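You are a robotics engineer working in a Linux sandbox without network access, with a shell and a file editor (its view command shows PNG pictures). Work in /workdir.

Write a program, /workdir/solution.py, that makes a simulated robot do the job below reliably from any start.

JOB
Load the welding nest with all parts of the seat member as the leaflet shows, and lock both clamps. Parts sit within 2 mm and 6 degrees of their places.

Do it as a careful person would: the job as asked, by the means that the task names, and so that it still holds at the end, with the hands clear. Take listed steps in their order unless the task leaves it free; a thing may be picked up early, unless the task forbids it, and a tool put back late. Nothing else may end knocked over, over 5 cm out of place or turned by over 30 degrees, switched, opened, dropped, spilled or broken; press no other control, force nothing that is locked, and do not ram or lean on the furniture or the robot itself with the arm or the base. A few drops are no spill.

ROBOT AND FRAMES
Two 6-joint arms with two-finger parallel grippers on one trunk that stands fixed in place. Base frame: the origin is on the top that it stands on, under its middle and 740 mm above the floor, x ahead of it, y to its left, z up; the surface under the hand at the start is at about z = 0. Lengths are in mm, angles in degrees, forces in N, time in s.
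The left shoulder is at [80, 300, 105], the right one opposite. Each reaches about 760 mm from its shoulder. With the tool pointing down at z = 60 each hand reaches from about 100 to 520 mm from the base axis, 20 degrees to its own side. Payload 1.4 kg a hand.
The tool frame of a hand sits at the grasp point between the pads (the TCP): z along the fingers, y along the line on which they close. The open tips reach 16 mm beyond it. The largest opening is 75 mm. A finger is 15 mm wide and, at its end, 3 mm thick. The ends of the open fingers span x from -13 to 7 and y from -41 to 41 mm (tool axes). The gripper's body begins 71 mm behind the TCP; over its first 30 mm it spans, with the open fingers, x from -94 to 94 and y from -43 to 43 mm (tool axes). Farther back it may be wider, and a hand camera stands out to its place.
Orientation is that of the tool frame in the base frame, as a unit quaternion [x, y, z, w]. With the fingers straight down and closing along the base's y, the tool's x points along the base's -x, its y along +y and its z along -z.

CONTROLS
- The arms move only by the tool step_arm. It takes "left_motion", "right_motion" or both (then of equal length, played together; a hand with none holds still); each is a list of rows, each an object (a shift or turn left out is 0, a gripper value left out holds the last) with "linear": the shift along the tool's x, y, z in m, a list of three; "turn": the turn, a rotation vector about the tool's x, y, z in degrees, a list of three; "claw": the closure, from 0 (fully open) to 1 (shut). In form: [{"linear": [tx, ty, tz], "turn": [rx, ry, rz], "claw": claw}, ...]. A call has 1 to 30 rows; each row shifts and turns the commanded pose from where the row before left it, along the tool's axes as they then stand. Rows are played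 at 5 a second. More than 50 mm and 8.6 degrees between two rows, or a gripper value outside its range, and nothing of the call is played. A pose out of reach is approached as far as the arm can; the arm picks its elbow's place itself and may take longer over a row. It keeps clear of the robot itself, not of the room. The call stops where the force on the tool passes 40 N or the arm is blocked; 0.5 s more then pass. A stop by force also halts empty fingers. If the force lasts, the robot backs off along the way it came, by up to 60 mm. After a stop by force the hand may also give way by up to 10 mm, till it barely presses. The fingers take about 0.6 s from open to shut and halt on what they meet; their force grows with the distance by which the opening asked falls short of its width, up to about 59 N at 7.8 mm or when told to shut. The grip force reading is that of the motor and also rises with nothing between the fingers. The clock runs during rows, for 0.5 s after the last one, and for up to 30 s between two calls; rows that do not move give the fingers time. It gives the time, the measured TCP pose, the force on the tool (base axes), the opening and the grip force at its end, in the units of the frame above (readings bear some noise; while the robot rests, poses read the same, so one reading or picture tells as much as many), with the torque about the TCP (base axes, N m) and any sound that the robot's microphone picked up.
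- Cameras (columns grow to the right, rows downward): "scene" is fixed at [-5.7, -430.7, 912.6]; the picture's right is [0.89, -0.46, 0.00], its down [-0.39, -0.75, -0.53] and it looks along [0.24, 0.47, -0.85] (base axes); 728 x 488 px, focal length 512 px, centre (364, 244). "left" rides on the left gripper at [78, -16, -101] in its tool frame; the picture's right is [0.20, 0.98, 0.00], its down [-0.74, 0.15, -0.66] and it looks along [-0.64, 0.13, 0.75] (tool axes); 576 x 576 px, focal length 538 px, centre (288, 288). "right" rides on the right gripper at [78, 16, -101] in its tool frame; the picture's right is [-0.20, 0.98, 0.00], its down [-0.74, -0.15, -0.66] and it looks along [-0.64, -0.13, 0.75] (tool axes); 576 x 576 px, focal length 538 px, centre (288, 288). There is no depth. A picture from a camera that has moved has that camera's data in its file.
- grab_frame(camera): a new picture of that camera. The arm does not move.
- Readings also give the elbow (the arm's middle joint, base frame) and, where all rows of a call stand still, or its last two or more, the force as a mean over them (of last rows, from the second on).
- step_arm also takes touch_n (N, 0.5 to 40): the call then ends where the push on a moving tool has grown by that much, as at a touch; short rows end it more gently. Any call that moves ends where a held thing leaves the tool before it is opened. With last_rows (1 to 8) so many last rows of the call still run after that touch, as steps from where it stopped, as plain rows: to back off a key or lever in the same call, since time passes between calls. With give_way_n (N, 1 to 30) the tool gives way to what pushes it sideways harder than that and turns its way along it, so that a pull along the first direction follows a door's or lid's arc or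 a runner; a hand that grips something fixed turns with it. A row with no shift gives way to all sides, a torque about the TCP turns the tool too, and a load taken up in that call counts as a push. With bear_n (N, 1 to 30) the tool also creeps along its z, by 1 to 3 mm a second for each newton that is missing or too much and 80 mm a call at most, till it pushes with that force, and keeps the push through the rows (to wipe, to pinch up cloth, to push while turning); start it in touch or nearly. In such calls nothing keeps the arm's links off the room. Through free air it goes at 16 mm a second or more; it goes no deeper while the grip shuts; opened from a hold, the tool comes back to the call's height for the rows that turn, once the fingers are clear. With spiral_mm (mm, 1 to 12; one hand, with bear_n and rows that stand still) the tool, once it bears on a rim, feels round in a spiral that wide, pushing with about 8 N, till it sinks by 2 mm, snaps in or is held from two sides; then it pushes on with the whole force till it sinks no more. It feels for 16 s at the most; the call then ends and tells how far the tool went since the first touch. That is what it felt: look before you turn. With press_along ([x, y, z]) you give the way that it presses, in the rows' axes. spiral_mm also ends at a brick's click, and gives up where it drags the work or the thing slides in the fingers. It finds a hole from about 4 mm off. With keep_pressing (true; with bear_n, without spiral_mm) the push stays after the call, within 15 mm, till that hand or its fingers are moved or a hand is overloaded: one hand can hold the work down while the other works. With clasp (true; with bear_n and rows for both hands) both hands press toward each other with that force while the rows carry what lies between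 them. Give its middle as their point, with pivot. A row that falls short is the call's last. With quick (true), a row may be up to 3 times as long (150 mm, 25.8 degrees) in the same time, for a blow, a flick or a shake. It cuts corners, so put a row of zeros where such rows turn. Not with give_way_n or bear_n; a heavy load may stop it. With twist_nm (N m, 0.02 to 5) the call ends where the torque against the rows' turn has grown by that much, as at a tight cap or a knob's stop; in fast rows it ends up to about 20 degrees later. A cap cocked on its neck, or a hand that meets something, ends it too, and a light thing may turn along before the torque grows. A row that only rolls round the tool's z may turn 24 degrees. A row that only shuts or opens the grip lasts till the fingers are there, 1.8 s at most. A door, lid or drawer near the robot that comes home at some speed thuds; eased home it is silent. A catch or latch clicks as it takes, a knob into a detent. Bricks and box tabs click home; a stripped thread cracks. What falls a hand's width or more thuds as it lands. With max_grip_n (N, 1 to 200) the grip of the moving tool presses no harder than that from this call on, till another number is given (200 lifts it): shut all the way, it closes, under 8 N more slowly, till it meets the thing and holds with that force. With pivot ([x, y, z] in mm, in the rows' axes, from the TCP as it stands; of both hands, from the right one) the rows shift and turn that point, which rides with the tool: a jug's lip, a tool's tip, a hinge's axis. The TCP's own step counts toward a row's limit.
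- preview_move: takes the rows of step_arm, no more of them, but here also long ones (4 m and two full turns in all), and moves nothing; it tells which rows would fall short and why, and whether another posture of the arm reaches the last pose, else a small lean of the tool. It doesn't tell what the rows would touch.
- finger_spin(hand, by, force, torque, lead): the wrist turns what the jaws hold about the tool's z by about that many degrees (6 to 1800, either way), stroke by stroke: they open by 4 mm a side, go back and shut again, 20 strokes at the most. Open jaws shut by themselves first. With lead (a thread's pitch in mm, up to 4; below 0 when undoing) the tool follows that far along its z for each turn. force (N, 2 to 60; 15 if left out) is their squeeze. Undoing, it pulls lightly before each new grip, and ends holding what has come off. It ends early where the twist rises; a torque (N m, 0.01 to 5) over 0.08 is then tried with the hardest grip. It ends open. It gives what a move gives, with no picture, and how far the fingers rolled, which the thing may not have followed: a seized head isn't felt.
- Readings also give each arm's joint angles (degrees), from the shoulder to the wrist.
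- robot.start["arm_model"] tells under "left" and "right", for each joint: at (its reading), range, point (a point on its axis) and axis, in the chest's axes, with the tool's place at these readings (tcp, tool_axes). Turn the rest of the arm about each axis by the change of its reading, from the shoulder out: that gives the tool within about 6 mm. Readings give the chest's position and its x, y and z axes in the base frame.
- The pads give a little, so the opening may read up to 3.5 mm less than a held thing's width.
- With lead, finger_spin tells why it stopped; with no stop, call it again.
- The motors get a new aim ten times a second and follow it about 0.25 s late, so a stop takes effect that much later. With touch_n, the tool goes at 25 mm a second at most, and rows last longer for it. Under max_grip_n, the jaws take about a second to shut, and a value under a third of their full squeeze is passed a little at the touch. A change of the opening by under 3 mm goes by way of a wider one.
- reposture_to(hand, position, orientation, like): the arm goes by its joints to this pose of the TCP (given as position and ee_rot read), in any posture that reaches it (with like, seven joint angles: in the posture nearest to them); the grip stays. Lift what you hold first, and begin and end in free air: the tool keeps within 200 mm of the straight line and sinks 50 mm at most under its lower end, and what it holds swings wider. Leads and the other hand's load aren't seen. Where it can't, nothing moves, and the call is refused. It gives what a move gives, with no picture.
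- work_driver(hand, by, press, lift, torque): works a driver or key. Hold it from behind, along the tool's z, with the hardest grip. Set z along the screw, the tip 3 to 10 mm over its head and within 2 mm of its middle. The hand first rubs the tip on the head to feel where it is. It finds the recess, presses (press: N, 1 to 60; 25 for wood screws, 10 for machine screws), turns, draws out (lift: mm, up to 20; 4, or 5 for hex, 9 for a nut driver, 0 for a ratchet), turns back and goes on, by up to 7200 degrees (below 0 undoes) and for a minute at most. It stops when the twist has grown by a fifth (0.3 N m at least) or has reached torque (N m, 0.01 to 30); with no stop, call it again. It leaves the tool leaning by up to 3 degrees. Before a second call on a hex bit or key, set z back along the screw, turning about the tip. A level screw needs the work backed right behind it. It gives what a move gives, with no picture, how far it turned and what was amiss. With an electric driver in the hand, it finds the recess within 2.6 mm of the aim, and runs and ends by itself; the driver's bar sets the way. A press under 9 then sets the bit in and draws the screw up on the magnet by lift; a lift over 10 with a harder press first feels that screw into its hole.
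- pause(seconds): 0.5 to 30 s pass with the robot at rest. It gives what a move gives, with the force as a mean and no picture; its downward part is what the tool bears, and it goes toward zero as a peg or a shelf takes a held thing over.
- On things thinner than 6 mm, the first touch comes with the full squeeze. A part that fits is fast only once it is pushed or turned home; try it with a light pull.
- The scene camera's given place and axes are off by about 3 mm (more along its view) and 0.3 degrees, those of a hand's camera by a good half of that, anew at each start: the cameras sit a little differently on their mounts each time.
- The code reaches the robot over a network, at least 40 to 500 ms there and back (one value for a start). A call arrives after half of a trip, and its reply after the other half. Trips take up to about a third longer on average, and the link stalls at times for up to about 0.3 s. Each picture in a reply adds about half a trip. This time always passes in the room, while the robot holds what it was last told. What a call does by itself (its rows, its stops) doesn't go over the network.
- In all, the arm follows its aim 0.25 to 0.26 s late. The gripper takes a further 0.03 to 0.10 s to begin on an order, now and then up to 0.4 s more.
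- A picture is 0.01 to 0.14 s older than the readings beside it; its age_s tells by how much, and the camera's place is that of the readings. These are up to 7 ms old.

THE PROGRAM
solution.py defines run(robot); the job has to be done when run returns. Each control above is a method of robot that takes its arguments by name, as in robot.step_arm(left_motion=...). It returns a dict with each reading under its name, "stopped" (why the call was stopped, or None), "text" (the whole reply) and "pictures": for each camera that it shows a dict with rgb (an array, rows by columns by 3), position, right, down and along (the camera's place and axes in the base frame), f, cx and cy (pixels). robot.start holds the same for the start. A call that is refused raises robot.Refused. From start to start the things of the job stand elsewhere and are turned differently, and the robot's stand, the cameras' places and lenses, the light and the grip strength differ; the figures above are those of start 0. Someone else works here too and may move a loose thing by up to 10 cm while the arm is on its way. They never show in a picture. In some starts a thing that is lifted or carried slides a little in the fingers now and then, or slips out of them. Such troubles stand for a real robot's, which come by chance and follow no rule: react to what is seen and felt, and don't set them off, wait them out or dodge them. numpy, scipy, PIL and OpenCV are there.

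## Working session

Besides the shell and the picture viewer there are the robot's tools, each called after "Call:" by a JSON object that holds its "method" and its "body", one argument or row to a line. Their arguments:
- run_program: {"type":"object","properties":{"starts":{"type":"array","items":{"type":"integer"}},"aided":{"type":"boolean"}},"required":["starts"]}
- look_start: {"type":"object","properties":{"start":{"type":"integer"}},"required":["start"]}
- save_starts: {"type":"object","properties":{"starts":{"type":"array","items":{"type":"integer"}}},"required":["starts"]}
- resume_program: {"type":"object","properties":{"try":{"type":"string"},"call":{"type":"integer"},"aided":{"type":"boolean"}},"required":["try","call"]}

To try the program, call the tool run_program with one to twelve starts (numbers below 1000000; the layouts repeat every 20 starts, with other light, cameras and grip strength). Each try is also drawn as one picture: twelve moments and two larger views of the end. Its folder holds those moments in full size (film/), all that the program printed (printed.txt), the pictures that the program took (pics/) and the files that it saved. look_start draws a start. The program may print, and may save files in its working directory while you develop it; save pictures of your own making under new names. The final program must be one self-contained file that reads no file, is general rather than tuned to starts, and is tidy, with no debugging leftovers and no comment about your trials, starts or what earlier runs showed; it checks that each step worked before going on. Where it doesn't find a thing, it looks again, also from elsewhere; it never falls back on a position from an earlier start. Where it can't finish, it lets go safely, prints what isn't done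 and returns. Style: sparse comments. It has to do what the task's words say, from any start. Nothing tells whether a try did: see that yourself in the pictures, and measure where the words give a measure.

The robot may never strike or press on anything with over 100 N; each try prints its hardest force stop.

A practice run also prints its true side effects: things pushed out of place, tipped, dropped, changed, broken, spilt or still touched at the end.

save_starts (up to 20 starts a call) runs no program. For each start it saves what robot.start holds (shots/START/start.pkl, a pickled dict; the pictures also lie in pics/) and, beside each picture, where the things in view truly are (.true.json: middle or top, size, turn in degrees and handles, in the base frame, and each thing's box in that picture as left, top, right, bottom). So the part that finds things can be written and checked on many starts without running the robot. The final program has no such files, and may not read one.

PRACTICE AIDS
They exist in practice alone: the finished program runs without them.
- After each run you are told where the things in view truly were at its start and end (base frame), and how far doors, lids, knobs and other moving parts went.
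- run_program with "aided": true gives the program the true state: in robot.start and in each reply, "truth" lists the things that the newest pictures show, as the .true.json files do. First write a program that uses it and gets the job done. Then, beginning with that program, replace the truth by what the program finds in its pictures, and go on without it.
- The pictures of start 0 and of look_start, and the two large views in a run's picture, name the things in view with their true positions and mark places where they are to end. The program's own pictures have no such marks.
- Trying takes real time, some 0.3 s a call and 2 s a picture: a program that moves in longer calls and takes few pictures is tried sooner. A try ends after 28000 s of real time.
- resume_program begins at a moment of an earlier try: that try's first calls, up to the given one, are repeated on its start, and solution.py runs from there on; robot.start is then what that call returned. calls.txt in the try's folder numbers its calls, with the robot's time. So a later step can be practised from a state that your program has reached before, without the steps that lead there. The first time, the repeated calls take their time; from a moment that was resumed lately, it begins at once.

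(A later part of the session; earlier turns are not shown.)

View /workdir/tmp/m.png

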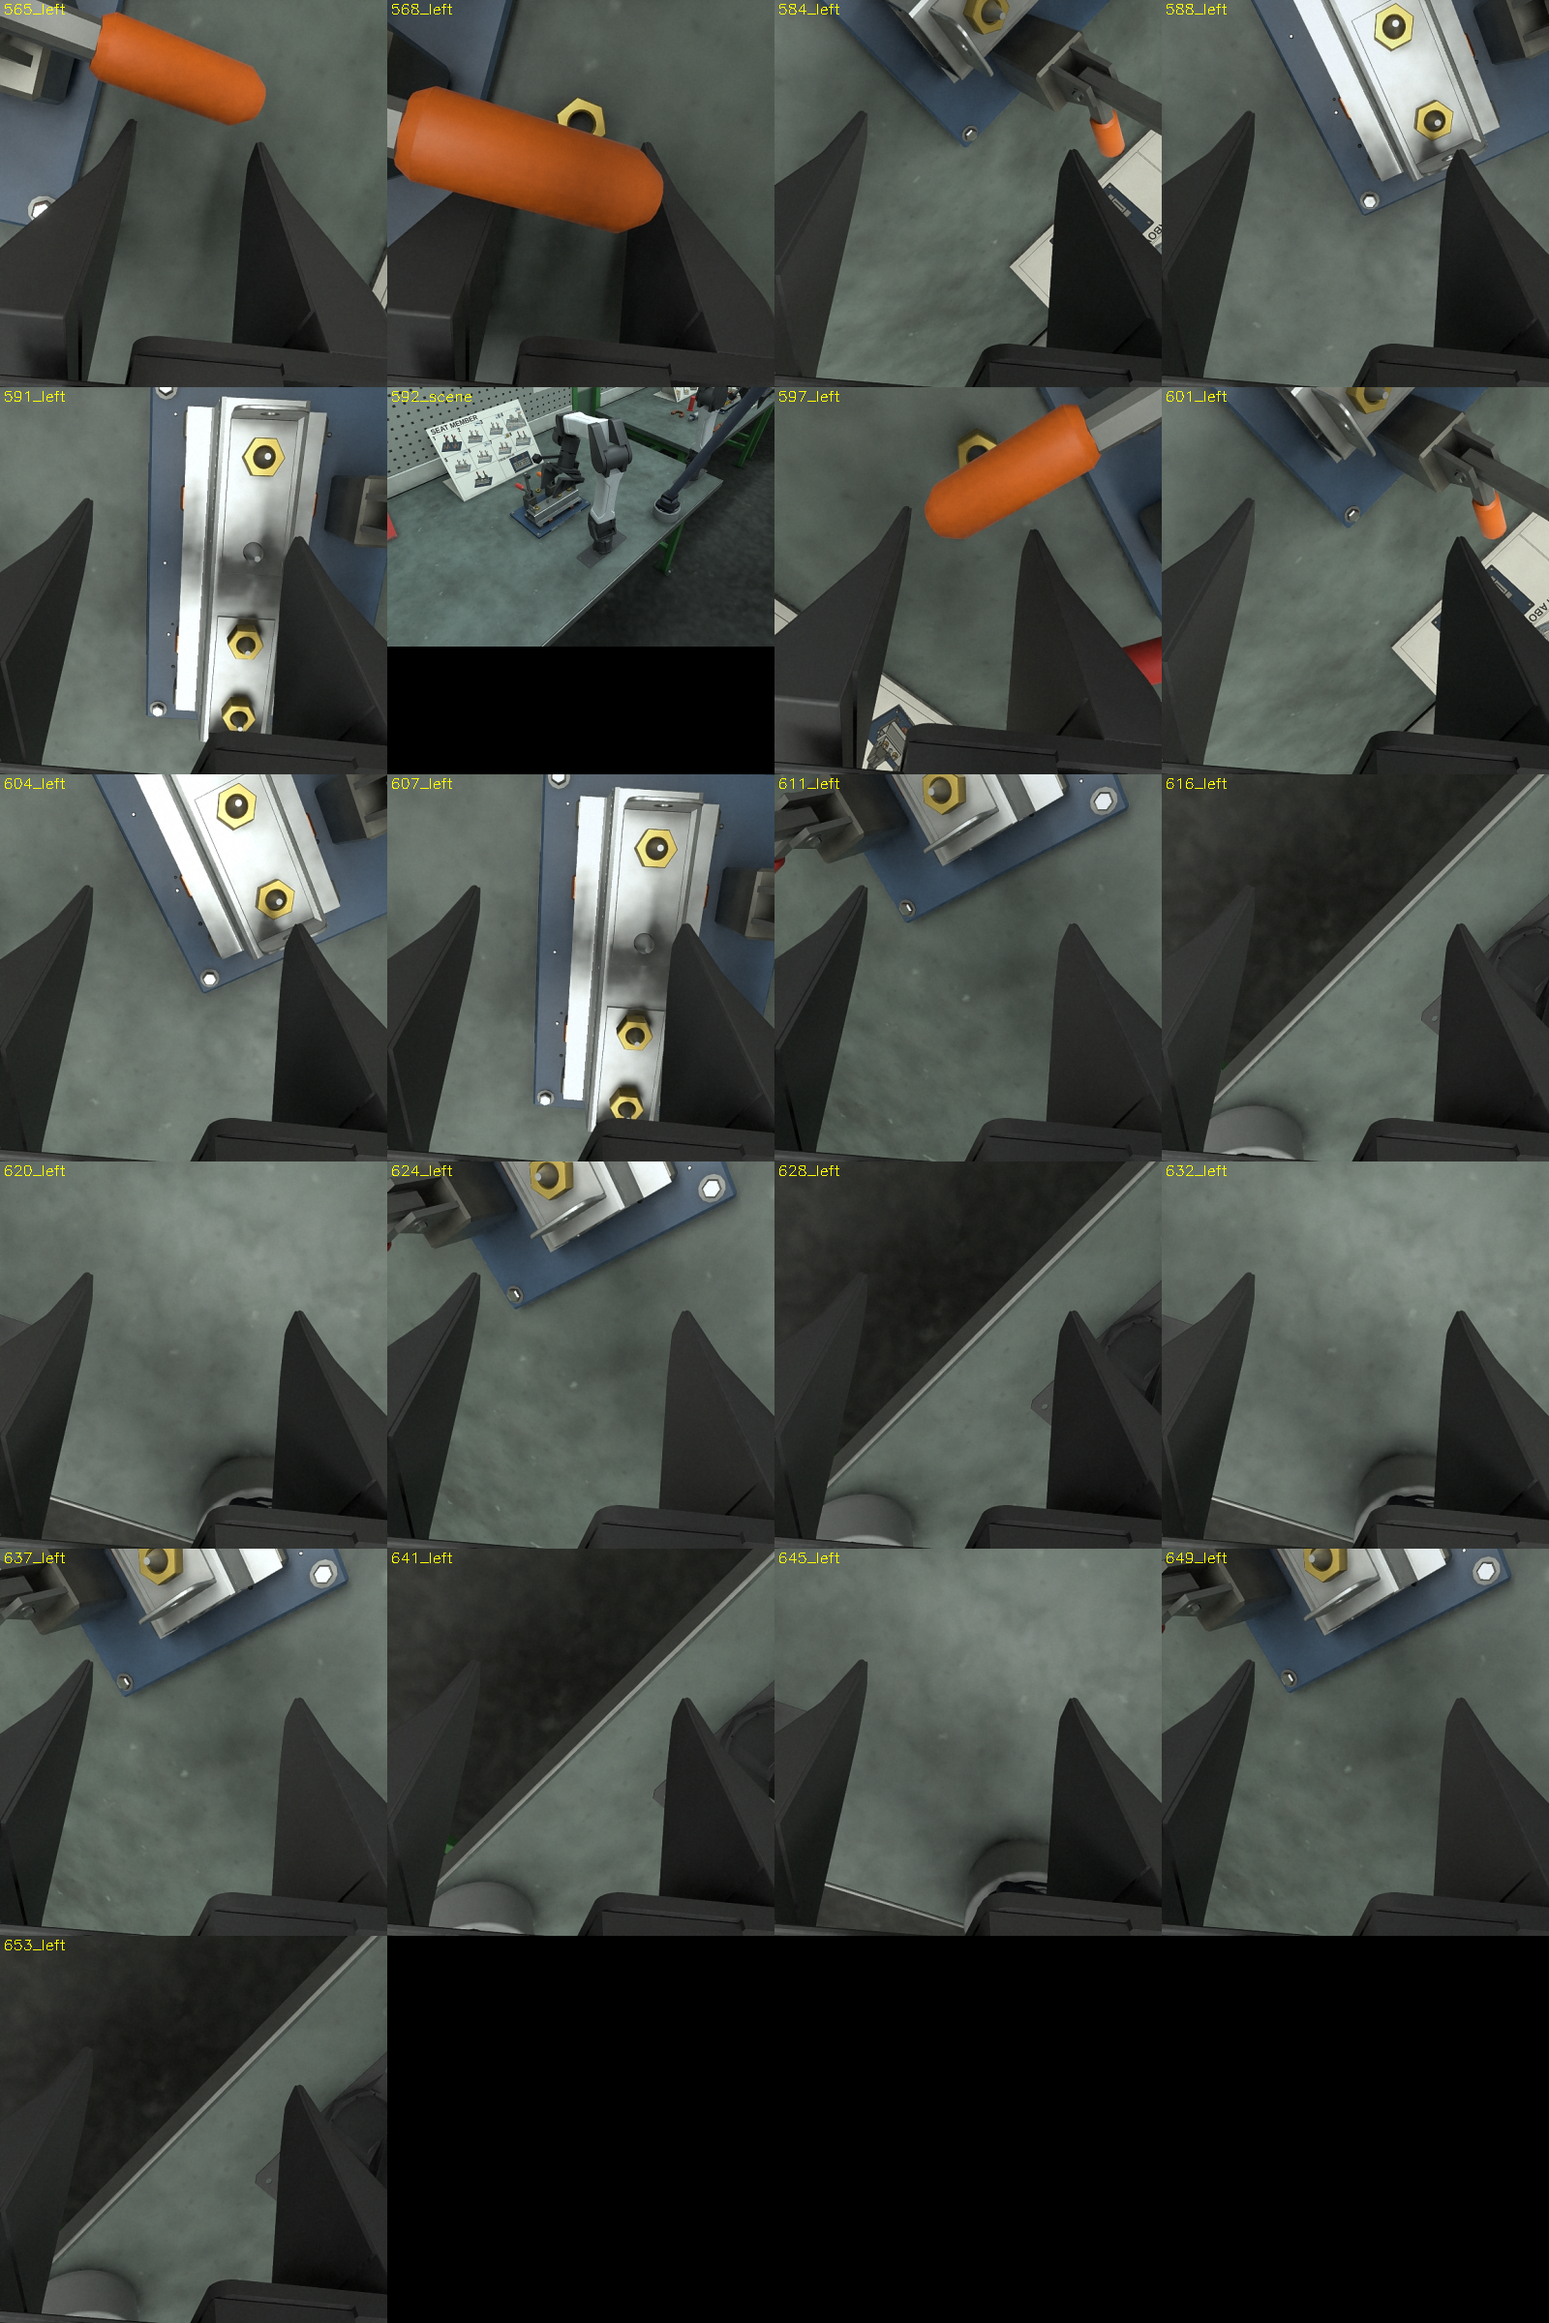

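```bash
cd /workdir; cat src/f_arm.py src/g_room.py src/e_filter.py
```

```text
# ---------------------------------------------------------------- arms

DOWN = np.diag([-1.0, 1, -1])
LINKS = np.array([(20, 0, 0), (0, 0, 264), (245, 0, 60), (74, 0, 0), (0, 0, 0), (166.3, 0, -44)])
FRICTION, FRICTION_PER_NM = np.array([0.3, 0.38, 0.76, 1.25, 1.0, 0.85]), np.array([0, 0.14, 0.08, 0, 0, 0])
BACKLASH = np.array([0.16, 0.04, 0.02, 0.1, 0.1, 0.03])
DRIFT = np.array([0.12, 0.12, 0.15, 0.2, 0.2, 0.2])
WOBBLE = np.array([1.2, 1.2, 1.2, 0.4, 0.4, 0.4])
FLEX = np.array([0, 0.1, 0.1, 0.4, 0.2, 0])
SOFTNESS = np.array([0.4, 0.4, 0.4, 2.3, 2.3, 2.3])
PARKED = (-10, -11, 79, 0, 0)


class Trouble(Exception):
    """A step did not work."""


def chain(q):
    """The tool's pose and the joints' points and axes, from the arm's first joint."""
    R, p, points, axes = np.eye(3), np.zeros(3), [], []
    for angle, axis, link in zip(q, (2, 1, 1, 1, 2, 0), LINKS):
        points.append(p)
        axes.append(R[:, axis])
        R = R @ (rx, ry, rz)[axis](angle)
        p = p + R @ link
    return frame(R @ ry(90), p), np.array(points), np.array(axes)


def unchain(T):
    """The joint angles for a tool pose, or None."""
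    x, y, z = apply(T, (-44, 0, -166.3))
    swing = math.atan2(y, x)
    M = rz(-math.degrees(swing)) @ T[:3, :3] @ ry(-90)
    pitch = math.atan2(-M[2, 0], M[0, 0])
    r, z = math.hypot(x, y) - 20 - 74 * math.cos(pitch), z + 74 * math.sin(pitch)
    upper, fore, span = 264, math.hypot(245, 60), math.hypot(r, z)
    if not 40 < span < upper + fore - 3:
        return None
    shoulder = math.atan2(r, z) - math.acos((upper ** 2 + span ** 2 - fore ** 2) / (2 * upper * span))
    elbow = math.asin((upper ** 2 + fore ** 2 - span ** 2) / (2 * upper * fore)) + math.atan2(60, 245)
    return np.degrees([swing, shoulder, elbow, pitch - shoulder - elbow,
                       math.asin(np.clip(M[1, 0], -1, 1)), math.atan2(-M[1, 2], M[1, 1])])


def stretch(q):
    """By how much the elbow is too straight for fine moves."""
    return max(0, -44 - q[2])


def torques(q, masses):
    """What masses at the elbow, wrist and tool put on each joint, in N m."""
    T, points, axes = chain(q)
    total = np.zeros(6)
    for mass, place, joints in zip(masses, (points[2], points[4], T[:3, 3]), (2, 4, 6)):
        lever = place - points[:joints]
        total[:joints] += 0.00981 * mass * (lever[:, 0] * axes[:joints, 1] - lever[:, 1] * axes[:joints, 0])
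    return total


class Arm:
    """An arm steered by its joints: q is where they read, aim is where they are told to be."""

    def __init__(self, robot, side, estimate):
        self.robot, self.side, self.estimate = robot, side, estimate
        self.sign = 1 if side == 'left' else -1
        self.limits = np.array([(-147, 147), (-87, 117), (-87, 84), (-87.4, 87.4), (-87, 87), (-117, 117)]).T
        self.offsets, self.drift = estimate.add([1.3] * 6), estimate.add(DRIFT)
        self.flex, self.foot = estimate.add([0, 0.08, 0.2, 0.4, 0.35, 0]), estimate.add([6, 3, 4])
        self.tip, self.wobble = estimate.add([1, 1, 2.5, 0.5, 0.5, 0.6]), estimate.add(WOBBLE)
        estimate.mean[self.flex], estimate.mean[self.tip[3]] = FLEX, -0.7 * self.sign
        self.base = np.rint(robot.start[side + '_position'] - chain(self.angles(robot.start))[0][:3, 3])
        self.read(robot.start)
        self.aim, self.slack = self.q.copy(), np.zeros(6)
        self.held, self.grasp, self.load, self.tried = None, None, 0.0, None
        self.adrift = False

    def angles(self, reply):
        a, s = reply[self.side + '_joint angles'], self.sign
        return np.array([-s * a[0], a[1], a[3] - 90, a[4], s * (a[5] - 90), -s * a[6]])

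    def read(self, reply):
        q = self.angles(reply)
        T, points, axes = chain(q)
        J = np.radians(np.cross(axes, T[:3, 3] - points))
        self.q = q + J @ np.linalg.solve(J.T @ J + 4 * np.eye(3), reply[self.side + '_position'] - self.base - T[:3, 3])
        self.posture = list(reply[self.side + '_joint angles'])
        self.width, self.force = reply[self.side + '_width'], np.array(reply[self.side + '_wrist_force'])

    def reckon(self, tool):
        q = unchain(shift(*-self.base) @ tool)
        if q is not None and np.abs(q - self.q).max() < 3:
            self.q = q

    def strain(self, q):
        return torques(q, (1.15, 1.25, 0.35 + self.load))

    def friction(self, q):
        return FRICTION + FRICTION_PER_NM * np.abs(self.strain(q))

    def sag(self, q):
        return SOFTNESS * torques(q, (0, 0, self.load)) + (0, 0, 0.15, 0, 0, 0)

    def states(self):
        return [*self.offsets, *self.drift, *self.flex, *self.foot, *self.tip, *self.wobble]

    def pose(self, q=None):
        """Where the tool truly is at these readings, as far as the pictures have told."""
        q, x = self.q if q is None else q, self.estimate.mean
        q = q + x[self.offsets] + x[self.drift] + x[self.flex] * (self.strain(q) - (0, 4.5, 3.7, 0, 0, 0)) - self.slack
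        return shift(*self.base + x[self.foot]) @ nudge(chain(q)[0], x[self.tip] + x[self.wobble])

    def hand(self):
        hand = make_hand(round(self.width), self.sign)
        return hand.joined(self.held.kind.hull, self.held.local()) if self.held else hand

    def links(self, q=None):
        """The arm as capsules: both ends and a radius."""
        q = self.q if q is None else q
        _, points, axes = chain(q)
        _, shoulder, elbow, wrist, hand, _ = self.base + points
        bend = elbow + rz(q[0]) @ ry(q[1] + q[2]) @ (30, 0, 45)
        return [(shoulder, elbow, 47), (elbow, bend, 52), (bend, wrist, 48), (wrist, hand, 48),
                (hand, hand + 45 * axes[4], 42)]

    def column(self):
        return self.base * (1, 1, 0), self.base, 50

    def plate(self, margin=0, height=8):
        x, y = 40 + margin, 104 + margin
        return np.mgrid[-x:x:11j, -y:y:27j, 8:height:4j].reshape(3, -1).T + self.base * (1, 1, 0)

    def leeway(self, q):
        return -1 if q is None else min((q - self.limits[0]).min(), (self.limits[1] - q).min())

    def joints(self, T, leeway=1.0, rounds=2):
        """The readings at which the tool is at T, or None."""
        q = unchain(shift(*-self.base) @ T)
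        for _ in range(rounds):
            if q is not None and self.leeway(q) > -12:
                q = unchain(chain(q)[0] @ inv(self.pose(q)) @ T)
        return q if self.leeway(q) >= leeway else None

    def joints_near(self, T, rounds=2):
        """As joints, but the tool leans outward as far as it must."""
        x, y, _ = T[:3, 3] - self.base
        for lean in range(0, 45, 4):
            q = self.joints(frame(rot(lean * unit(np.array([y, -x, 0]))) @ T[:3, :3], T[:3, 3]), 2.0, rounds)
            if q is not None:
                return q
        return None

    def call(self, control, **arguments):
        try:
            reply = control(**arguments)
        except self.robot.Refused as refusal:
            raise Trouble(str(refusal)) from refusal
        self.read(reply)
        if reply['stopped'] or self.lost():
            self.aim, self.adrift = self.q.copy(), True
            raise Trouble(reply['stopped'] or 'a part slipped out')
        return 'out of reach' not in reply['text']

    def lost(self):
        return self.held and self.width < self.grasp.least

    def play(self, rows, **options):
        """False if the robot cut the rows short, to keep clear of itself."""
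        return all(self.call(self.robot.step_arm, **{self.side + '_motion': rows[k:k + 30]}, **options)
                   for k in range(0, len(rows), 30))

    def anchor(self):
        """Rows are relative and their errors add up, so command the aim outright now and then."""
        T, self.adrift = chain(self.aim)[0], False
        try:
            self.call(self.robot.reposture_to, hand=self.side, position=(self.base + T[:3, 3]).tolist(),
                      orientation=Rotation.from_matrix(T[:3, :3]).as_quat().tolist(), like=self.posture)
        except Trouble:
            if self.adrift:
                raise

    def steer(self, aims, rest):
        aims = [self.aim, *np.clip(aims, *self.limits)]
        rows = [row for a, b in zip(aims, aims[1:]) for row in make_rows(chain(a)[0], chain(b)[0])]
        start = self.q
        try:
            if self.play(rows + [{}] * rest):
                self.aim = aims[-1]
            else:
                self.aim = self.q - self.sag(self.q)
                self.anchor()
                if np.abs(aims[-1] - self.q).max() > 8:
                    raise Trouble('the arm cannot get there')
        finally:
            self.slack = np.clip(self.slack + self.q - start, -BACKLASH, BACKLASH)
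            self.estimate.fade(self.drift, DRIFT, 0.97 * math.exp(-norm(self.q - start) / 60))
            self.estimate.fade(self.wobble, WOBBLE, math.exp(-norm(self.q - start) / 60))

    def follow(self, path, pace=35):
        """Go through these joint angles, leading each joint by what its friction holds back."""
        if any(q is None for q in path):
            raise Trouble('out of reach')
        aims, q = [], self.q
        lead = self.aim - q + self.sag(q)
        for goal in path:
            way = goal - q
            span = gap(chain(q)[0], chain(goal)[0])
            count = math.ceil(max(norm(span[:3]), 5 * norm(span[3:]), 5 * np.abs(way).max(), 1) / pace)
            for q in np.linspace(q, goal, count + 1)[1:]:
                lead = self.friction(q) * np.clip(lead / self.friction(q) + 5 * way / count, -1, 1)
                aims.append(q + lead - self.sag(q))
        self.steer(aims, 4 if np.abs(way).max() > 1.5 else 1)
        self.slack = np.where(np.abs(way) > 1, np.sign(way) * BACKLASH, self.slack)

    def move(self, T, pace=20):
        """Go straight to T."""
        start = self.pose()
        way = gap(start, T)
        steps = np.linspace(0, 1, 2 + int(norm(way[:3]) / 20))[1:-1]
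        path = [self.joints_near(nudge(start, s * way)) for s in steps]
        goal = self.joints(T, 0.5)
        self.follow(path + [self.joints_near(T) if goal is None else goal], pace)

    def errors(self, T, points, q=None):
        return (apply(self.pose(q), points) - apply(T, points)) * (1, 1, 0.6)

    def correction(self, T, points):
        """The turns of as few joints as will do to bring these points of the tool to where they lie at T."""
        def residual(q):
            return np.r_[self.errors(T, points, q).ravel() / len(points) ** 0.5, 0.35 * gap(T, self.pose(q))[3:]]

        now = residual(self.q)
        J = np.array([10 * (residual(self.q + step) - now) for step in 0.1 * np.eye(6)]).T
        prices = np.array([0.08, 0.15, np.interp(self.q[2], (-55, -20), (0.9, 0.2)), 0.08, 0.05, 0.05])
        options = []
        for used in itertools.product((0, 1), repeat=6):
            way = -np.linalg.solve((J * used).T @ (J * used) + 0.05 * np.eye(6), (J * used).T @ now)
            options.append((norm(now + J @ way) + prices @ used, way))
        return least(options[1:])[1]

    def settle(self, T, tolerance, points=((0, 0, 10),), tries=10):
        """Correct the last millimetres by kicks, since a steady push makes a stuck joint jump too far."""
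        boosts, misses = np.zeros((2, 6)), [math.inf] * 6
        tolerance += stretch(self.q) / 5
        for _ in range(tries):
            misses.append(norm(self.errors(T, points), 1).max())
            if misses[-1] < tolerance or np.ptp(misses[-6:]) < 0.3:
                break
            start, way = self.q, self.correction(T, points)
            entry = (way > 0).astype(int), range(6)
            kick = np.sign(way) * (1.3 * self.friction(start) + boosts[entry]) + np.clip(0.7 * way, -0.5, 0.5)
            rest = start + way - self.sag(start)
            self.steer([rest + kick, rest], 1)
            if stretch(self.q):
                self.anchor()
            shortfall = 0.8 - (self.q - start) / (way + 1e-9)
            boosts[entry] = np.clip(boosts[entry] + 0.45 * (np.abs(way) > 0.07) * np.clip(shortfall, -1, 1), -0.7, 1.3)
        return norm(self.errors(T, points), 1).max()

    def shut(self, force=200):
        self.play([{'claw': 1}, {}], max_grip_n=force)

    def open_to(self, width):
        if abs(width - self.width) > 2:
            self.play([{'claw': float(np.clip(1 - width / 75, 0, 1))}, {}], max_grip_n=200)


def make_rows(A, B):
    way = gap(A, B)
    count = math.ceil(max(norm(way[:3]) / 48, norm(way[3:]) / 8.4, 1e-9))
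    step, turn = way[:3] / count / 1000, way[3:] / count
    return [{'linear': (rot(-k * turn) @ step).tolist(), 'turn': turn.tolist()} for k in range(count)]
# ---------------------------------------------------------------- keeping clear

def tightness(clearance):
    return np.interp(clearance, (-15, -3, 0, 3, 8, 15, 30), (600, 220, 110, 50, 16, 4, 0))


def lowest(hand, T):
    """A hand's height above the table, with an allowance for how far its rear may be off."""
    return (apply(T, hand.points)[:, 2] + 0.04 * np.minimum(hand.points[:, 2], 0)).min()


class Room:
    """The points that one arm has to keep clear of."""

    POSTURES = ((-10, -11, 79), (-16, 14, 78), (-33, 30, 84), (-38, 0, 84), (14, -32, 80), (8, -12, 82), (-5, -35, 84))

    def __init__(self, arm, clouds):
        self.arm, self.cloud = arm, np.vstack(clouds)
        self.tall = self.cloud[self.cloud[:, 2] > 95]
        self.cloud = np.vstack([self.cloud, capsule_cloud(*arm.column())])

    def clearance(self, q, hand):
        """How far the hand is from things, and how far above the table."""
        T, links = self.arm.pose(q), self.arm.links(q)
        corners = apply(T, hand.points)
        near = self.cloud[((self.cloud > corners.min(0) - 60) & (self.cloud < corners.max(0) + 60)).all(1)]
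        gaps = [hand.distance(apply(inv(T), near)), off_segment(corners, *links[0][:2]) - 47]
        gaps += [off_segment(self.tall, a, b) - radius for a, b, radius in links]
        return np.concatenate(gaps).min(initial=60), lowest(hand, T)

    def effort(self, exact, rough, hand):
        """How awkward it is to work at the exact poses, coming from the rough one."""
        if any(self.arm.joints(T, -4, 0) is None for T in exact):
            return math.inf
        qs, gaps = [], []
        for T in [*exact, nudge(exact[-1], gap(exact[-1], rough) / 2), rough]:
            qs.append(self.arm.joints(T, 2.5, 1) if len(qs) < len(exact) else self.arm.joints_near(T, 1))
            if qs[-1] is None or np.abs(qs[-1] - qs[0]).max() > 70:
                return math.inf
            room, height = self.clearance(qs[-1], hand)
            if room < -3 or height < 0.5:
                return math.inf
            gaps.append(room)
        return 30 / min(map(self.arm.leeway, qs[:len(exact)])) + tightness(min(gaps)) + max(map(stretch, qs)) ** 2 / 20

    def way_out(self):
        """The clearest way back along the fingers, veering aside where that helps."""
        T, hand, best = self.arm.pose(), self.arm.hand(), (math.inf, [None])
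        for veer, yaw in [(0, 0), *itertools.product((10, 22, 40), range(0, 360, 30))]:
            if best[0] > veer:
                path = [self.arm.joints_near(shift(*rz(yaw) @ (share * veer, 0, 0)) @ back(T, distance))
                        for share, distance in ((0.25, 10), (0.6, 20), (0.9, 32), (1, 46), (1, 62))]
                if all(q is not None for q in path):
                    best = least([best, (veer + sum(tightness(self.clearance(q, hand)[0]) for q in path), path)])
        return best[1]

    def passable(self, a, b, hand, ends, margin):
        length = np.abs(b - a) @ (9, 9, 9, 6, 5, 3)
        s = 0
        while s < length:
            q = a + (b - a) * s / length
            need = min(margin, *(gap_there - 2 + margin * np.abs(q - end).max() / 30 for end, gap_there in ends))
            spare = min(self.clearance(q, hand)) - need
            if spare < 0:
                return False
            s += 20 + 1.5 * spare
        return True

    def route(self, goal, hand):
        """A free way to the goal, on which a part is carried no higher than it need be."""
        start = self.arm.q
        ends = [(q, min(self.clearance(q, hand))) for q in (start, goal)]
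        nodes = [start, goal]
        for T in map(self.arm.pose, (start, goal)):
            near = [away(T, distance) for away in (up, back) for distance in (40, 90, 150)]
            if self.arm.held:
                near += [shift(*rz(yaw) @ (distance, 0, 15)) @ T for yaw in range(0, 360, 45) for distance in (60, 150)]
            nodes += [self.arm.joints_near(X, 1) for X in near]
        swings, rolls = (start[0], (start[0] + goal[0]) / 2, goal[0]), (start[5], goal[5])
        nodes += [np.r_[swing, posture, 0, roll] for swing in swings for posture in self.POSTURES for roll in rolls]
        nodes = np.array([q for q in nodes if q is not None])
        costs = norm((nodes[:, None] - nodes) * (1.5, 1.5, 1.5, 1, 1, 0.5), 2) + 8
        if self.arm.held:
            heights = np.array([self.arm.pose(q)[2, 3] for q in nodes])
            costs *= heights[:, None] + heights
        for margin in (28, 16, 6, 0):
            lengths, checked = costs.copy(), set()
            while (before := dijkstra(lengths, indices=0, return_predecessors=True)[1])[1] >= 0:
                path = [1]
                while path[0]:
                    path.insert(0, before[path[0]])
                for a, b in sorted(set(zip(path, path[1:])) - checked):
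                    if not self.passable(nodes[a], nodes[b], hand, ends, margin):
                        lengths[a, b] = lengths[b, a] = 0
                        break
                    checked.add((a, b))
                else:
                    return list(nodes[path[1:]])
        raise Trouble('no free way')
# ---------------------------------------------------------------- what is where

class Estimate:
    """One Kalman filter over the errors of arms and cameras and the poses of things."""

    def __init__(self):
        self.mean, self.covariance = np.zeros(0), np.zeros((0, 0))

    def add(self, spread):
        index = len(self.mean) + np.arange(len(spread))
        self.mean = np.r_[self.mean, np.zeros(len(spread))]
        self.covariance = block_diag(self.covariance, np.diag(np.square(spread)))
        return index

    def fade(self, index, spread, keep=0.0):
        self.mean[index] *= keep
        self.covariance[index] *= keep
        self.covariance[:, index] *= keep
        self.covariance[index, index] += (1 - keep ** 2) * np.square(spread)

    def observe(self, view, camera, thing, others, least, **search):
        """Look for a thing where it should be; a fit that scores at least so much updates the filter."""
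        seen = inv(camera.pose()) @ thing.pose()
        H = np.zeros((6, len(self.mean)))
        for k in set(camera.states()) ^ set(thing.states()):
            self.mean[k] += 0.01
            H[:, k] = 100 * gap(seen, inv(camera.pose()) @ thing.pose())
            self.mean[k] -= 0.01
        size, sight = norm(thing.body.high - thing.body.low), inv(seen)[:3, 3]
        blur = 0.15 + norm(sight) / 1500
        noise = block_diag(np.eye(3) + np.outer(sight, sight) * (2 / size) ** 2, np.eye(3) * (120 / size) ** 2)
        prior = H @ self.covariance @ H.T + blur ** 2 * noise
        view.pose = camera.pose()
        fit = locate(view, thing.body, thing.pose(), prior, others, **search)
        if fit.score >= least:
            gain = self.covariance @ H.T @ np.linalg.inv(prior)
            posterior = np.linalg.inv(np.linalg.inv(prior) + fit.information)
            self.mean += gain @ gap(thing.pose(), fit.pose)
            self.covariance -= gain @ (prior - posterior) @ gain.T
            self.covariance = (self.covariance + self.covariance.T) / 2
            view.pose = camera.pose()
        return fit


class Thing:
    """Something whose pose, on the table or on its parent, the filter follows."""

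    def __init__(self, estimate, body, pose, spread, parent=None):
        self.estimate, self.body, self.index = estimate, body, estimate.add(spread)
        self.base, self.parent = pose, parent

    def put(self, pose, spread, parent=None):
        self.base, self.parent = pose, parent
        self.estimate.fade(self.index, spread)

    def loosen(self, spread):
        self.estimate.covariance[self.index, self.index] += np.square(spread)

    def states(self):
        return [*self.index, *(self.parent.states() if self.parent else ())]

    def local(self):
        return nudge(self.base, self.estimate.mean[self.index])

    def pose(self):
        return self.parent.pose() @ self.local() if self.parent else self.local()

    def cloud(self):
        return apply(self.pose(), self.body.cloud)
```

```bash
cd /workdir; cat src/b_models.py; ls dev; cat dev/build.py; cat dev/ev.sh dev/s.sh; python3 dev/build.py
```

```text
# ---------------------------------------------------------------- models

TABLE, STEEL, BLUE, COPPER, IRON, YELLOW, RED, ORANGE, BLACK, UNSEEN = range(10)
TINTS = np.array([(-0.032, -0.012), (-0.004, -0.003), (-0.09, 0.16), (0.17, -0.19), (-0.006, -0.015),
                  (0.07, -0.28), (0.38, -0.17), (0.27, -0.34), (0, 0)])
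SHEET = np.isin(np.arange(9), (STEEL, YELLOW))
OPPONENT = np.array([(0.33, 1.2, -0.6), (0.34, -1.2, -0.6), (0.33, 0, 1.2)], np.float32)

MOUNTS = {'left': frame(rot((-34.36, -27.96, 74.71)), (77.5, -16.2, -101.3)),
          'right': frame(rot((-29.48, -36.25, 96.85)), (77.5, 16.2, -102.3))}
# Sections of a finger: z, front, back, inner face, outer face.
FINGER = ((14.6, 5.7, -6.3, 0, 2.9), (-14.3, 7.5, -31, 0.7, 6.5), (-52, 8.9, -57, 2.8, 20.8), (-71, 14, -60, 2.8, 24))


@functools.lru_cache(None)
def make_fingers(width):
    rings = [[(f, i, z), (b, i, z), (b, i + 1, z), (f, o, z)] for z, f, b, i, o in FINGER]
    return Body([Solid((np.array(a + b) + (0, width / 2, 0)) * (1, side, 1), BLACK)
                 for side in (1, -1) for a, b in zip(rings, rings[1:])])


def make_nest():
    solids = [Solid(box((-69.1, 109.3), (-135, 135), (0.6, 12), 1.8), BLUE)]
    for s in (-1, 1):
        solids += [Solid(box((-45.4, 45.4), (45.1 * s, 62.8 * s), (10, 29.7), 1.7), COPPER),
                   Solid(box((-45.4, 45.4), (91.1 * s, 108.9 * s), (10, 29.7), 1.7), IRON),
                   Solid(box((58, 95.5), (34.4 * s, 73.6 * s), (10, 69.8), 1.5), IRON)]
        solids += [Solid(turned([(7.3, 12), (7.3, 13.4)], x, 123.8 * s), IRON) for x in (-58.7, 98.5)]
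        solids += [Solid([(x, 54 * s + k * y, z) for y in (6.8, 10.3)
                          for x, z in ((58.5, 69), (94, 69), (63, 102), (82, 102))], IRON) for k in (-1, 1)]
    for y in PINS:
        solids += [Solid(turned([(5, 20), (5, 76), (1.6, PIN_TOP)], 0, y), IRON),
                   Solid(turned([(9.1, 12), (9.1, 28.2)], 0, y), IRON)]
    return Body(solids)


def make_lever(colour):
    return Body([Solid(box((-81.5, 6), (-5.6, 5.6), (-5.5, 4.5), 1), IRON),
                 Solid(turned([(6.9, -23), (6.9, -16)], -72), BLACK),
                 Solid(turned([(3, -16), (3.5, 14)], -72, sides=8), IRON),
                 Solid(box((-5.7, 5.7), (-4.5, 4.5), (0, 43)), IRON),
                 Solid(turned([(9, 40.6), (9, 81.4), (6.7, 86.2), (2.7, 88.5)]), colour)])


def pressed(length, half, level, walls, holes):
    """A sheet with its web at that level, bent down or up into walls given as (y, z, inner y, inner z)."""
    s = -1 if level else 1
    bend = [(half - 3, level, half - 3.1, level + 1.7 * s), (half - 0.9, level + 0.9 * s, half - 3, level + 1.72 * s),
            (half, level + 3 * s, half - 2.3, level + 3 * s)]
    rings = [[(x, side * y, z) for x in (-length / 2, length / 2) for y, z in (section[:2], section[2:])]
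             for side in (-1, 1) for section in (bend + walls)[::side]]
    return Body([Solid(a + b, STEEL) for a, b in zip(rings, rings[1:])],
                [((x, 0, level + 0.85 * (s + k)), k * UP, 5.5) for x in holes for k in (-1, 1)], 80, 10)


def make_bracket():
    a = np.radians([0, 30, 60, 90])
    tab = [(17.8, 0.2), *zip(11 + 6.8 * np.cos(a), 23 + 6.8 * np.sin(a))]
    return Body([Solid(box((-39.6, 46), (-17.8, 17.8), (0.3, 1.8)), STEEL),
                 Solid([(x, s * y, z) for x in (45.9, 47.9) for s in (-1, 1) for y, z in tab], STEEL)],
                [((x, 0, 1.05 + 0.75 * k), k * UP, 5.5) for x in (-26, 26) for k in (-1, 1)]
                + [((46.9 + k, 0, 18.3), k * ALONG, 5) for k in (-1, 1)], 40, 30)


class Kind:
    """A sort of part. It looks the same after a turn by period. The fingers shut to width round the
    point hold, with their tips at the height tips; the pins enter its holes at the height entry.

    A rest is a way to lie on the table: the part's direction that points up, the regrasps that right it,
    and the tilt from which it settles so. A pinch is a point, axis and width to take a tumbled part by."""

    def __init__(self, name, body, mass, period, holes, entry, width, hold, tips, seats, rests, pinches):
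        self.name, self.body, self.mass, self.period, self.width = name, body, mass, period, width
        self.holes = np.array([(x, 0, entry) for x in holes], float)
        self.hold, self.tips, self.pinches = hold, tips, pinches
        self.seats = [frame(rz(yaw), (0, y, z)) for y, z, yaw in seats]
        self.rise = PIN_TOP - entry - seats[0][1]
        self.turns = [frame(rz(a)) for a in range(0, 360, period)]
        self.hull = Body([Solid(box(*zip(body.low, body.high)), STEEL)])
        self.core = np.linspace((body.low[0] + 9, 0, 5), (body.high[0] - 9, 0, 5), 15)
        self.material, self.reach, self.middle = body.solids[0].material, body.high[0], (0, 0, body.high[2] / 2)
        self.rests = [(apply(turn, top), regrasps, tilt) for top, regrasps, tilt in rests
                      for turn in self.turns[:1 if abs(top[2]) == 1 else None]]
        self.lying = [frame(rz(a)) for a in range(0, period, 15)]
        tops = [top for top, regrasps, _ in rests if regrasps] + [ry(30) @ UP, ry(60) @ UP] * (period < 180)
        self.tumbled = [self.grounded(rz(a) @ rot(swivel(top, UP))) for top in tops for a in range(0, 360, 15)]

    def apart(self, A, B):
        """About how far the part's ends lie apart in two poses."""
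        gaps = (gap(A @ turn, B) for turn in self.turns)
        return min(norm(d[:3]) + math.radians(norm(d[3:])) * self.reach for d in gaps)

    def grounded(self, R, place=(0, 0)):
        return frame(R, (*place - (R @ self.middle)[:2], -(self.body.points @ R[2]).min(initial=0)))

    def resting(self, T):
        """The pose in which the part comes to rest on the table, and by what tilt T is off it."""
        turns = [(swivel(T[:3, :3] @ top, UP), tilt) for top, _, tilt in self.rests]
        turn = least((norm(turn) / (tilt + 8), turn) for turn, tilt in turns)[1]
        R = rot(turn) @ T[:3, :3]
        reversible = self.period < 180 and R[2, 2] < -0.9
        return self.grounded(R @ rx(180 * reversible), apply(T, self.middle)[:2]), norm(turn)

    def settled(self, T):
        """The pose of rest near a measured pose, unless the part is clearly propped up by something."""
        rest, tilt = self.resting(T)
        return T if tilt > 6 or T[2, 3] > rest[2, 3] + 7 else rest


ALONG, ACROSS, UP = np.eye(3)
PINS, PIN_TOP = (-80, -28, 28, 80), 88.3
NEST = make_nest()
LEAFLET = Body([Solid([(x, y + d, z) for x in (-210, 210) for d in (0, 2) for y, z in ((-96.5, 1), (52, 263))], STEEL),
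                Solid(box((-210, 210), (-95, 96.5), (0, 1.5)), STEEL)])
LEAFLET.cloud = np.vstack([np.linspace((x, -82, 26), (x, 52, 263), 14) for x in range(-210, 211, 20)])
CHANNEL = Kind('narrow channel', pressed(220, 22.2, 0, [(22.2, 17.8, 19.9, 17.8)], PINS),
               0.26, 180, PINS, 0, 44, (0, 0, 11), 3.5, [(0, 30, 90)],
               rests=[(UP, 0, 65), (ACROSS, 1, 0), (-UP, 2, 30)],
               pinches=[((x, 0, 9), ACROSS, 44) for x in (0, 45, -45, 98, -98)]
               + [((0, y, 9), UP, 18) for y in (-20, 20)])
TUBE = Kind('crush tube', Body([Solid(turned([(9, 0), (9, 31.8)], sides=24), STEEL)],
                               [((0, 0, 31.8), UP, 5.5), ((0, 0, 0), -UP, 5.5)]),
            0.04, 15, (0,), 0, 18, (0, 0, 23), 14, [(-80, 32, 0), (80, 32, 0)],
            rests=[(UP, 0, 8), (-UP, 0, 8), (ALONG, 1, 30)],
            pinches=[((0, 0, z), rz(a) @ ACROSS, 18) for z in (10, 16, 22) for a in range(0, 180, 15)])
STIFFENER = Kind('short stiffener', pressed(88, 17.1, 31.7, [(17.1, 0, 14.8, 0)], (-28, 28)),
                 0.13, 180, (-28, 28), 30, 34, (0, 0, 24), 17, [(0, 32, 90)],
                 rests=[(UP, 0, 30), (ALONG, 1, 6), (ACROSS, 2, 20), (-UP, 2, 30)],
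                 pinches=[((x, y, 16), axis, width) for x in (0, 30, -30)
                          for y, axis, width in ((0, ACROSS, 34), (15, UP, 32), (-15, UP, 32))])
PRESSING = Kind('flanged pressing', pressed(220, 25.1, 35.8, [(25.1, 2.1, 22.8, 0.4), (42.8, 2.1, 42.8, 0.4)], PINS),
                0.5, 180, PINS, 34, 50, (0, 0, 24), 12, [(0, 30, 90)],
                rests=[(UP, 0, 45), (-UP, 2, 20)],
                pinches=[((x, 0, 22), ACROSS, 50) for x in (0, 45, -45)])
BRACKET = Kind('seat bracket', make_bracket(),
               0.06, 360, (-26, 26), 0, 36, (47, 0, 14), 4, [(-54, 66, -90), (54, 66, 90)],
               rests=[(UP, 0, 60), (ACROSS, 1, 5), (-ACROSS, 1, 5), (-ALONG, 1, 4), (ry(162) @ UP, 1, 20)],
               pinches=[((x, 0, z), ACROSS, 36) for x, z in ((44, 4), (10, 1), (-28, 1))]
               + [((x, y, 1), UP, 2) for x, y in ((10, 8), (10, -8), (-28, 0))]
               + [((47, y, 18), ALONG, 2) for y in (0, 8, -8)])
NUT = Kind('yellow weld nut', Body([Solid(turned([(10.9, 0.3), (10.9, 9.6)], sides=6), YELLOW)],
                                   [((0, 0, 9.6), UP, 5.3), ((0, 0, 0.3), -UP, 5.3)]),
           0.02, 60, (0,), 0, 19, (0, 0, 11), 2, [(y, 68, 0) for y in (-80, 80, -28, 28)],
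           rests=[(UP, 0, 40), (-UP, 0, 40), (ACROSS, 1, 0)],
           pinches=[((0, 0, 5), rz(a) @ ACROSS, 22 if a % 60 else 19) for a in range(0, 180, 30)]
           + [((0, 0, 5), UP, 9)])
KINDS = (CHANNEL, TUBE, STIFFENER, PRESSING, BRACKET, NUT)

TRUNK = [((0, 0, -10), (0, 0, 35), 57), ((0, 0, 50), (-125, 0, 460), 32), ((-125, 0, 460), (-130, 0, 640), 32),
         ((-130, 0, 640), (-70, 0, 630), 78)]


@functools.lru_cache(None)
def make_hand(width, sign, shut=None):
    """Fingers (also where they shut to), their carriages and backs, rail, motor, and the camera on its boom."""
    pieces = [box((-92, 14), (s * (width / 2 + 3), s * (width / 2 + 30)), (-71, -59)) for s in (-1, 1)]
    ridge = ((-5, 9), (-13, 9), (-38, -14), (-73, -59), (-40, -59))
    pieces += [[(x, s * (width / 2 + y), z) for x, z in ridge for y in (0, 3)] for s in (-1, 1)]
    pieces += [box((-94, 2), (-44, 44), (-82, -70)), turned([(43, -200), (43, -80)], -47, sides=8),
               np.vstack([box((68, 100), (-33 * sign, 0), (-125, -93)), box((-10, 0), (-14, 14), (-137, -110))])]
    fingers = make_fingers(width).solids + (make_fingers(shut).solids if shut else [])
    return Body(fingers + [Solid(piece, BLACK) for piece in pieces])


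def capsule_cloud(a, b, radius):
    ball = unit(np.array([p for p in itertools.product((-1, 0, 1), repeat=3) if any(p)], float))
    return (np.linspace(a, b, 2 + int(norm(np.subtract(b, a)) / 35))[:, None] + radius * ball).reshape(-1, 3)
__pycache__
an1.py
an2.py
ba0.py
build.py
cal1.py
cal2.py
chroma1.py
chroma2.py
clr.py
crop.py
data.py
det1.py
det2.py
det3.py
drift.py
dry.py
ed.py
ev.sh
ev2.sh
fake.py
fing.py
fing2.py
fing3.py
fing4.py
focal.py
fric.py
grip0.py
guard0.py
guard1.py
guard2.py
guard3.py
hooks.py
ident0.py
ident1.py
ident2.py
ident3.py
ins.py
kick1.py
kick2.py
kin.py
kin0.py
lev0.py
lev1.py
lib.py
mast.py
mont.py
moved.py
mv.py
nestfit.py
nestfit2.py
nov0.py
partfit.py
pfit.py
plan0.py
plan1.py
plan2.py
plot.py
pm.py
right0.py
route0.py
route1.py
s.sh
sc1.py
score1.py
score2.py
score3.py
servo1.py
servo2.py
servo3.py
show5.py
t1.py
t2.py
t3.py
t4.py
t5.py
t6.py
truth.py
x_clamp.py
x_drop.py
x_giveup.py
x_kick.py
x_prev.py
x_servo.py
x_stretch.py
zoom5.py
import glob,sys
s='\n\n'.join(open(f).read() for f in sorted(glob.glob('/workdir/src/*.py')))
a=sys.argv[1:]
if 'final' not in a:
    s="import os\nos.environ['OPENBLAS_NUM_THREADS']='1'\n"+s+f"\nAIDED_SURVEY={'aided' in a}\nEXPERIMENT=None\n"+open('/workdir/dev/hooks.py').read()
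    for x in a:
        if x.endswith('.py'): s+='\n'+open(x).read()
compile(s,'solution.py','exec');open('/workdir/solution.py','w').write(s);print(len(s.split('\n')),'lines')
#!/bin/bash
# events of a run
for d in /workdir/runs/$1_start*; do echo "== $(basename $d) $(tail -1 $d/log.txt | cut -d']' -f1) pics $(ls $d/pics/*.png | wc -l) stops $(grep -c SET_DOWN $d/log.txt)"; grep "SLID\|REPLY\|TROUBLE in \(fetch\|deliver\|swing\)\|Error\|NOTE" $d/log.txt | grep -v "heard: click'\]$" | cut -c1-${2:-200} | awk '{k=$0;sub(/^[^]]*\]/,"",k);if(k!=p)print;p=k}' | head -${3:-10}; done
cat /workdir/runs/$1_start*/log.txt | grep " settle " | awk '{split($(NF-2),a,"/"); n[a[2]]++; c[a[2]]+=$NF; if(a[1]>a[2])f[a[2]]++; if(a[1]>2.5 && a[1]>a[2])g[a[2]]++} END{for(k in n) printf "tol %s n %d calls %.1f fail %d bad %d; ", k,n[k],c[k]/n[k],f[k],g[k]; print ""}'
#!/bin/bash
# s.sh 029_20 from to [width]
awk -F'[][ ]' "\$2>=$2 && \$2<=$3" /workdir/runs/${1%_*}_start${1#*_}/log.txt | sed 's/ t[0-9]* c[0-9]*\]  */] /; s/  */ /g' | cut -c1-${4:-130}
2290 lines
```

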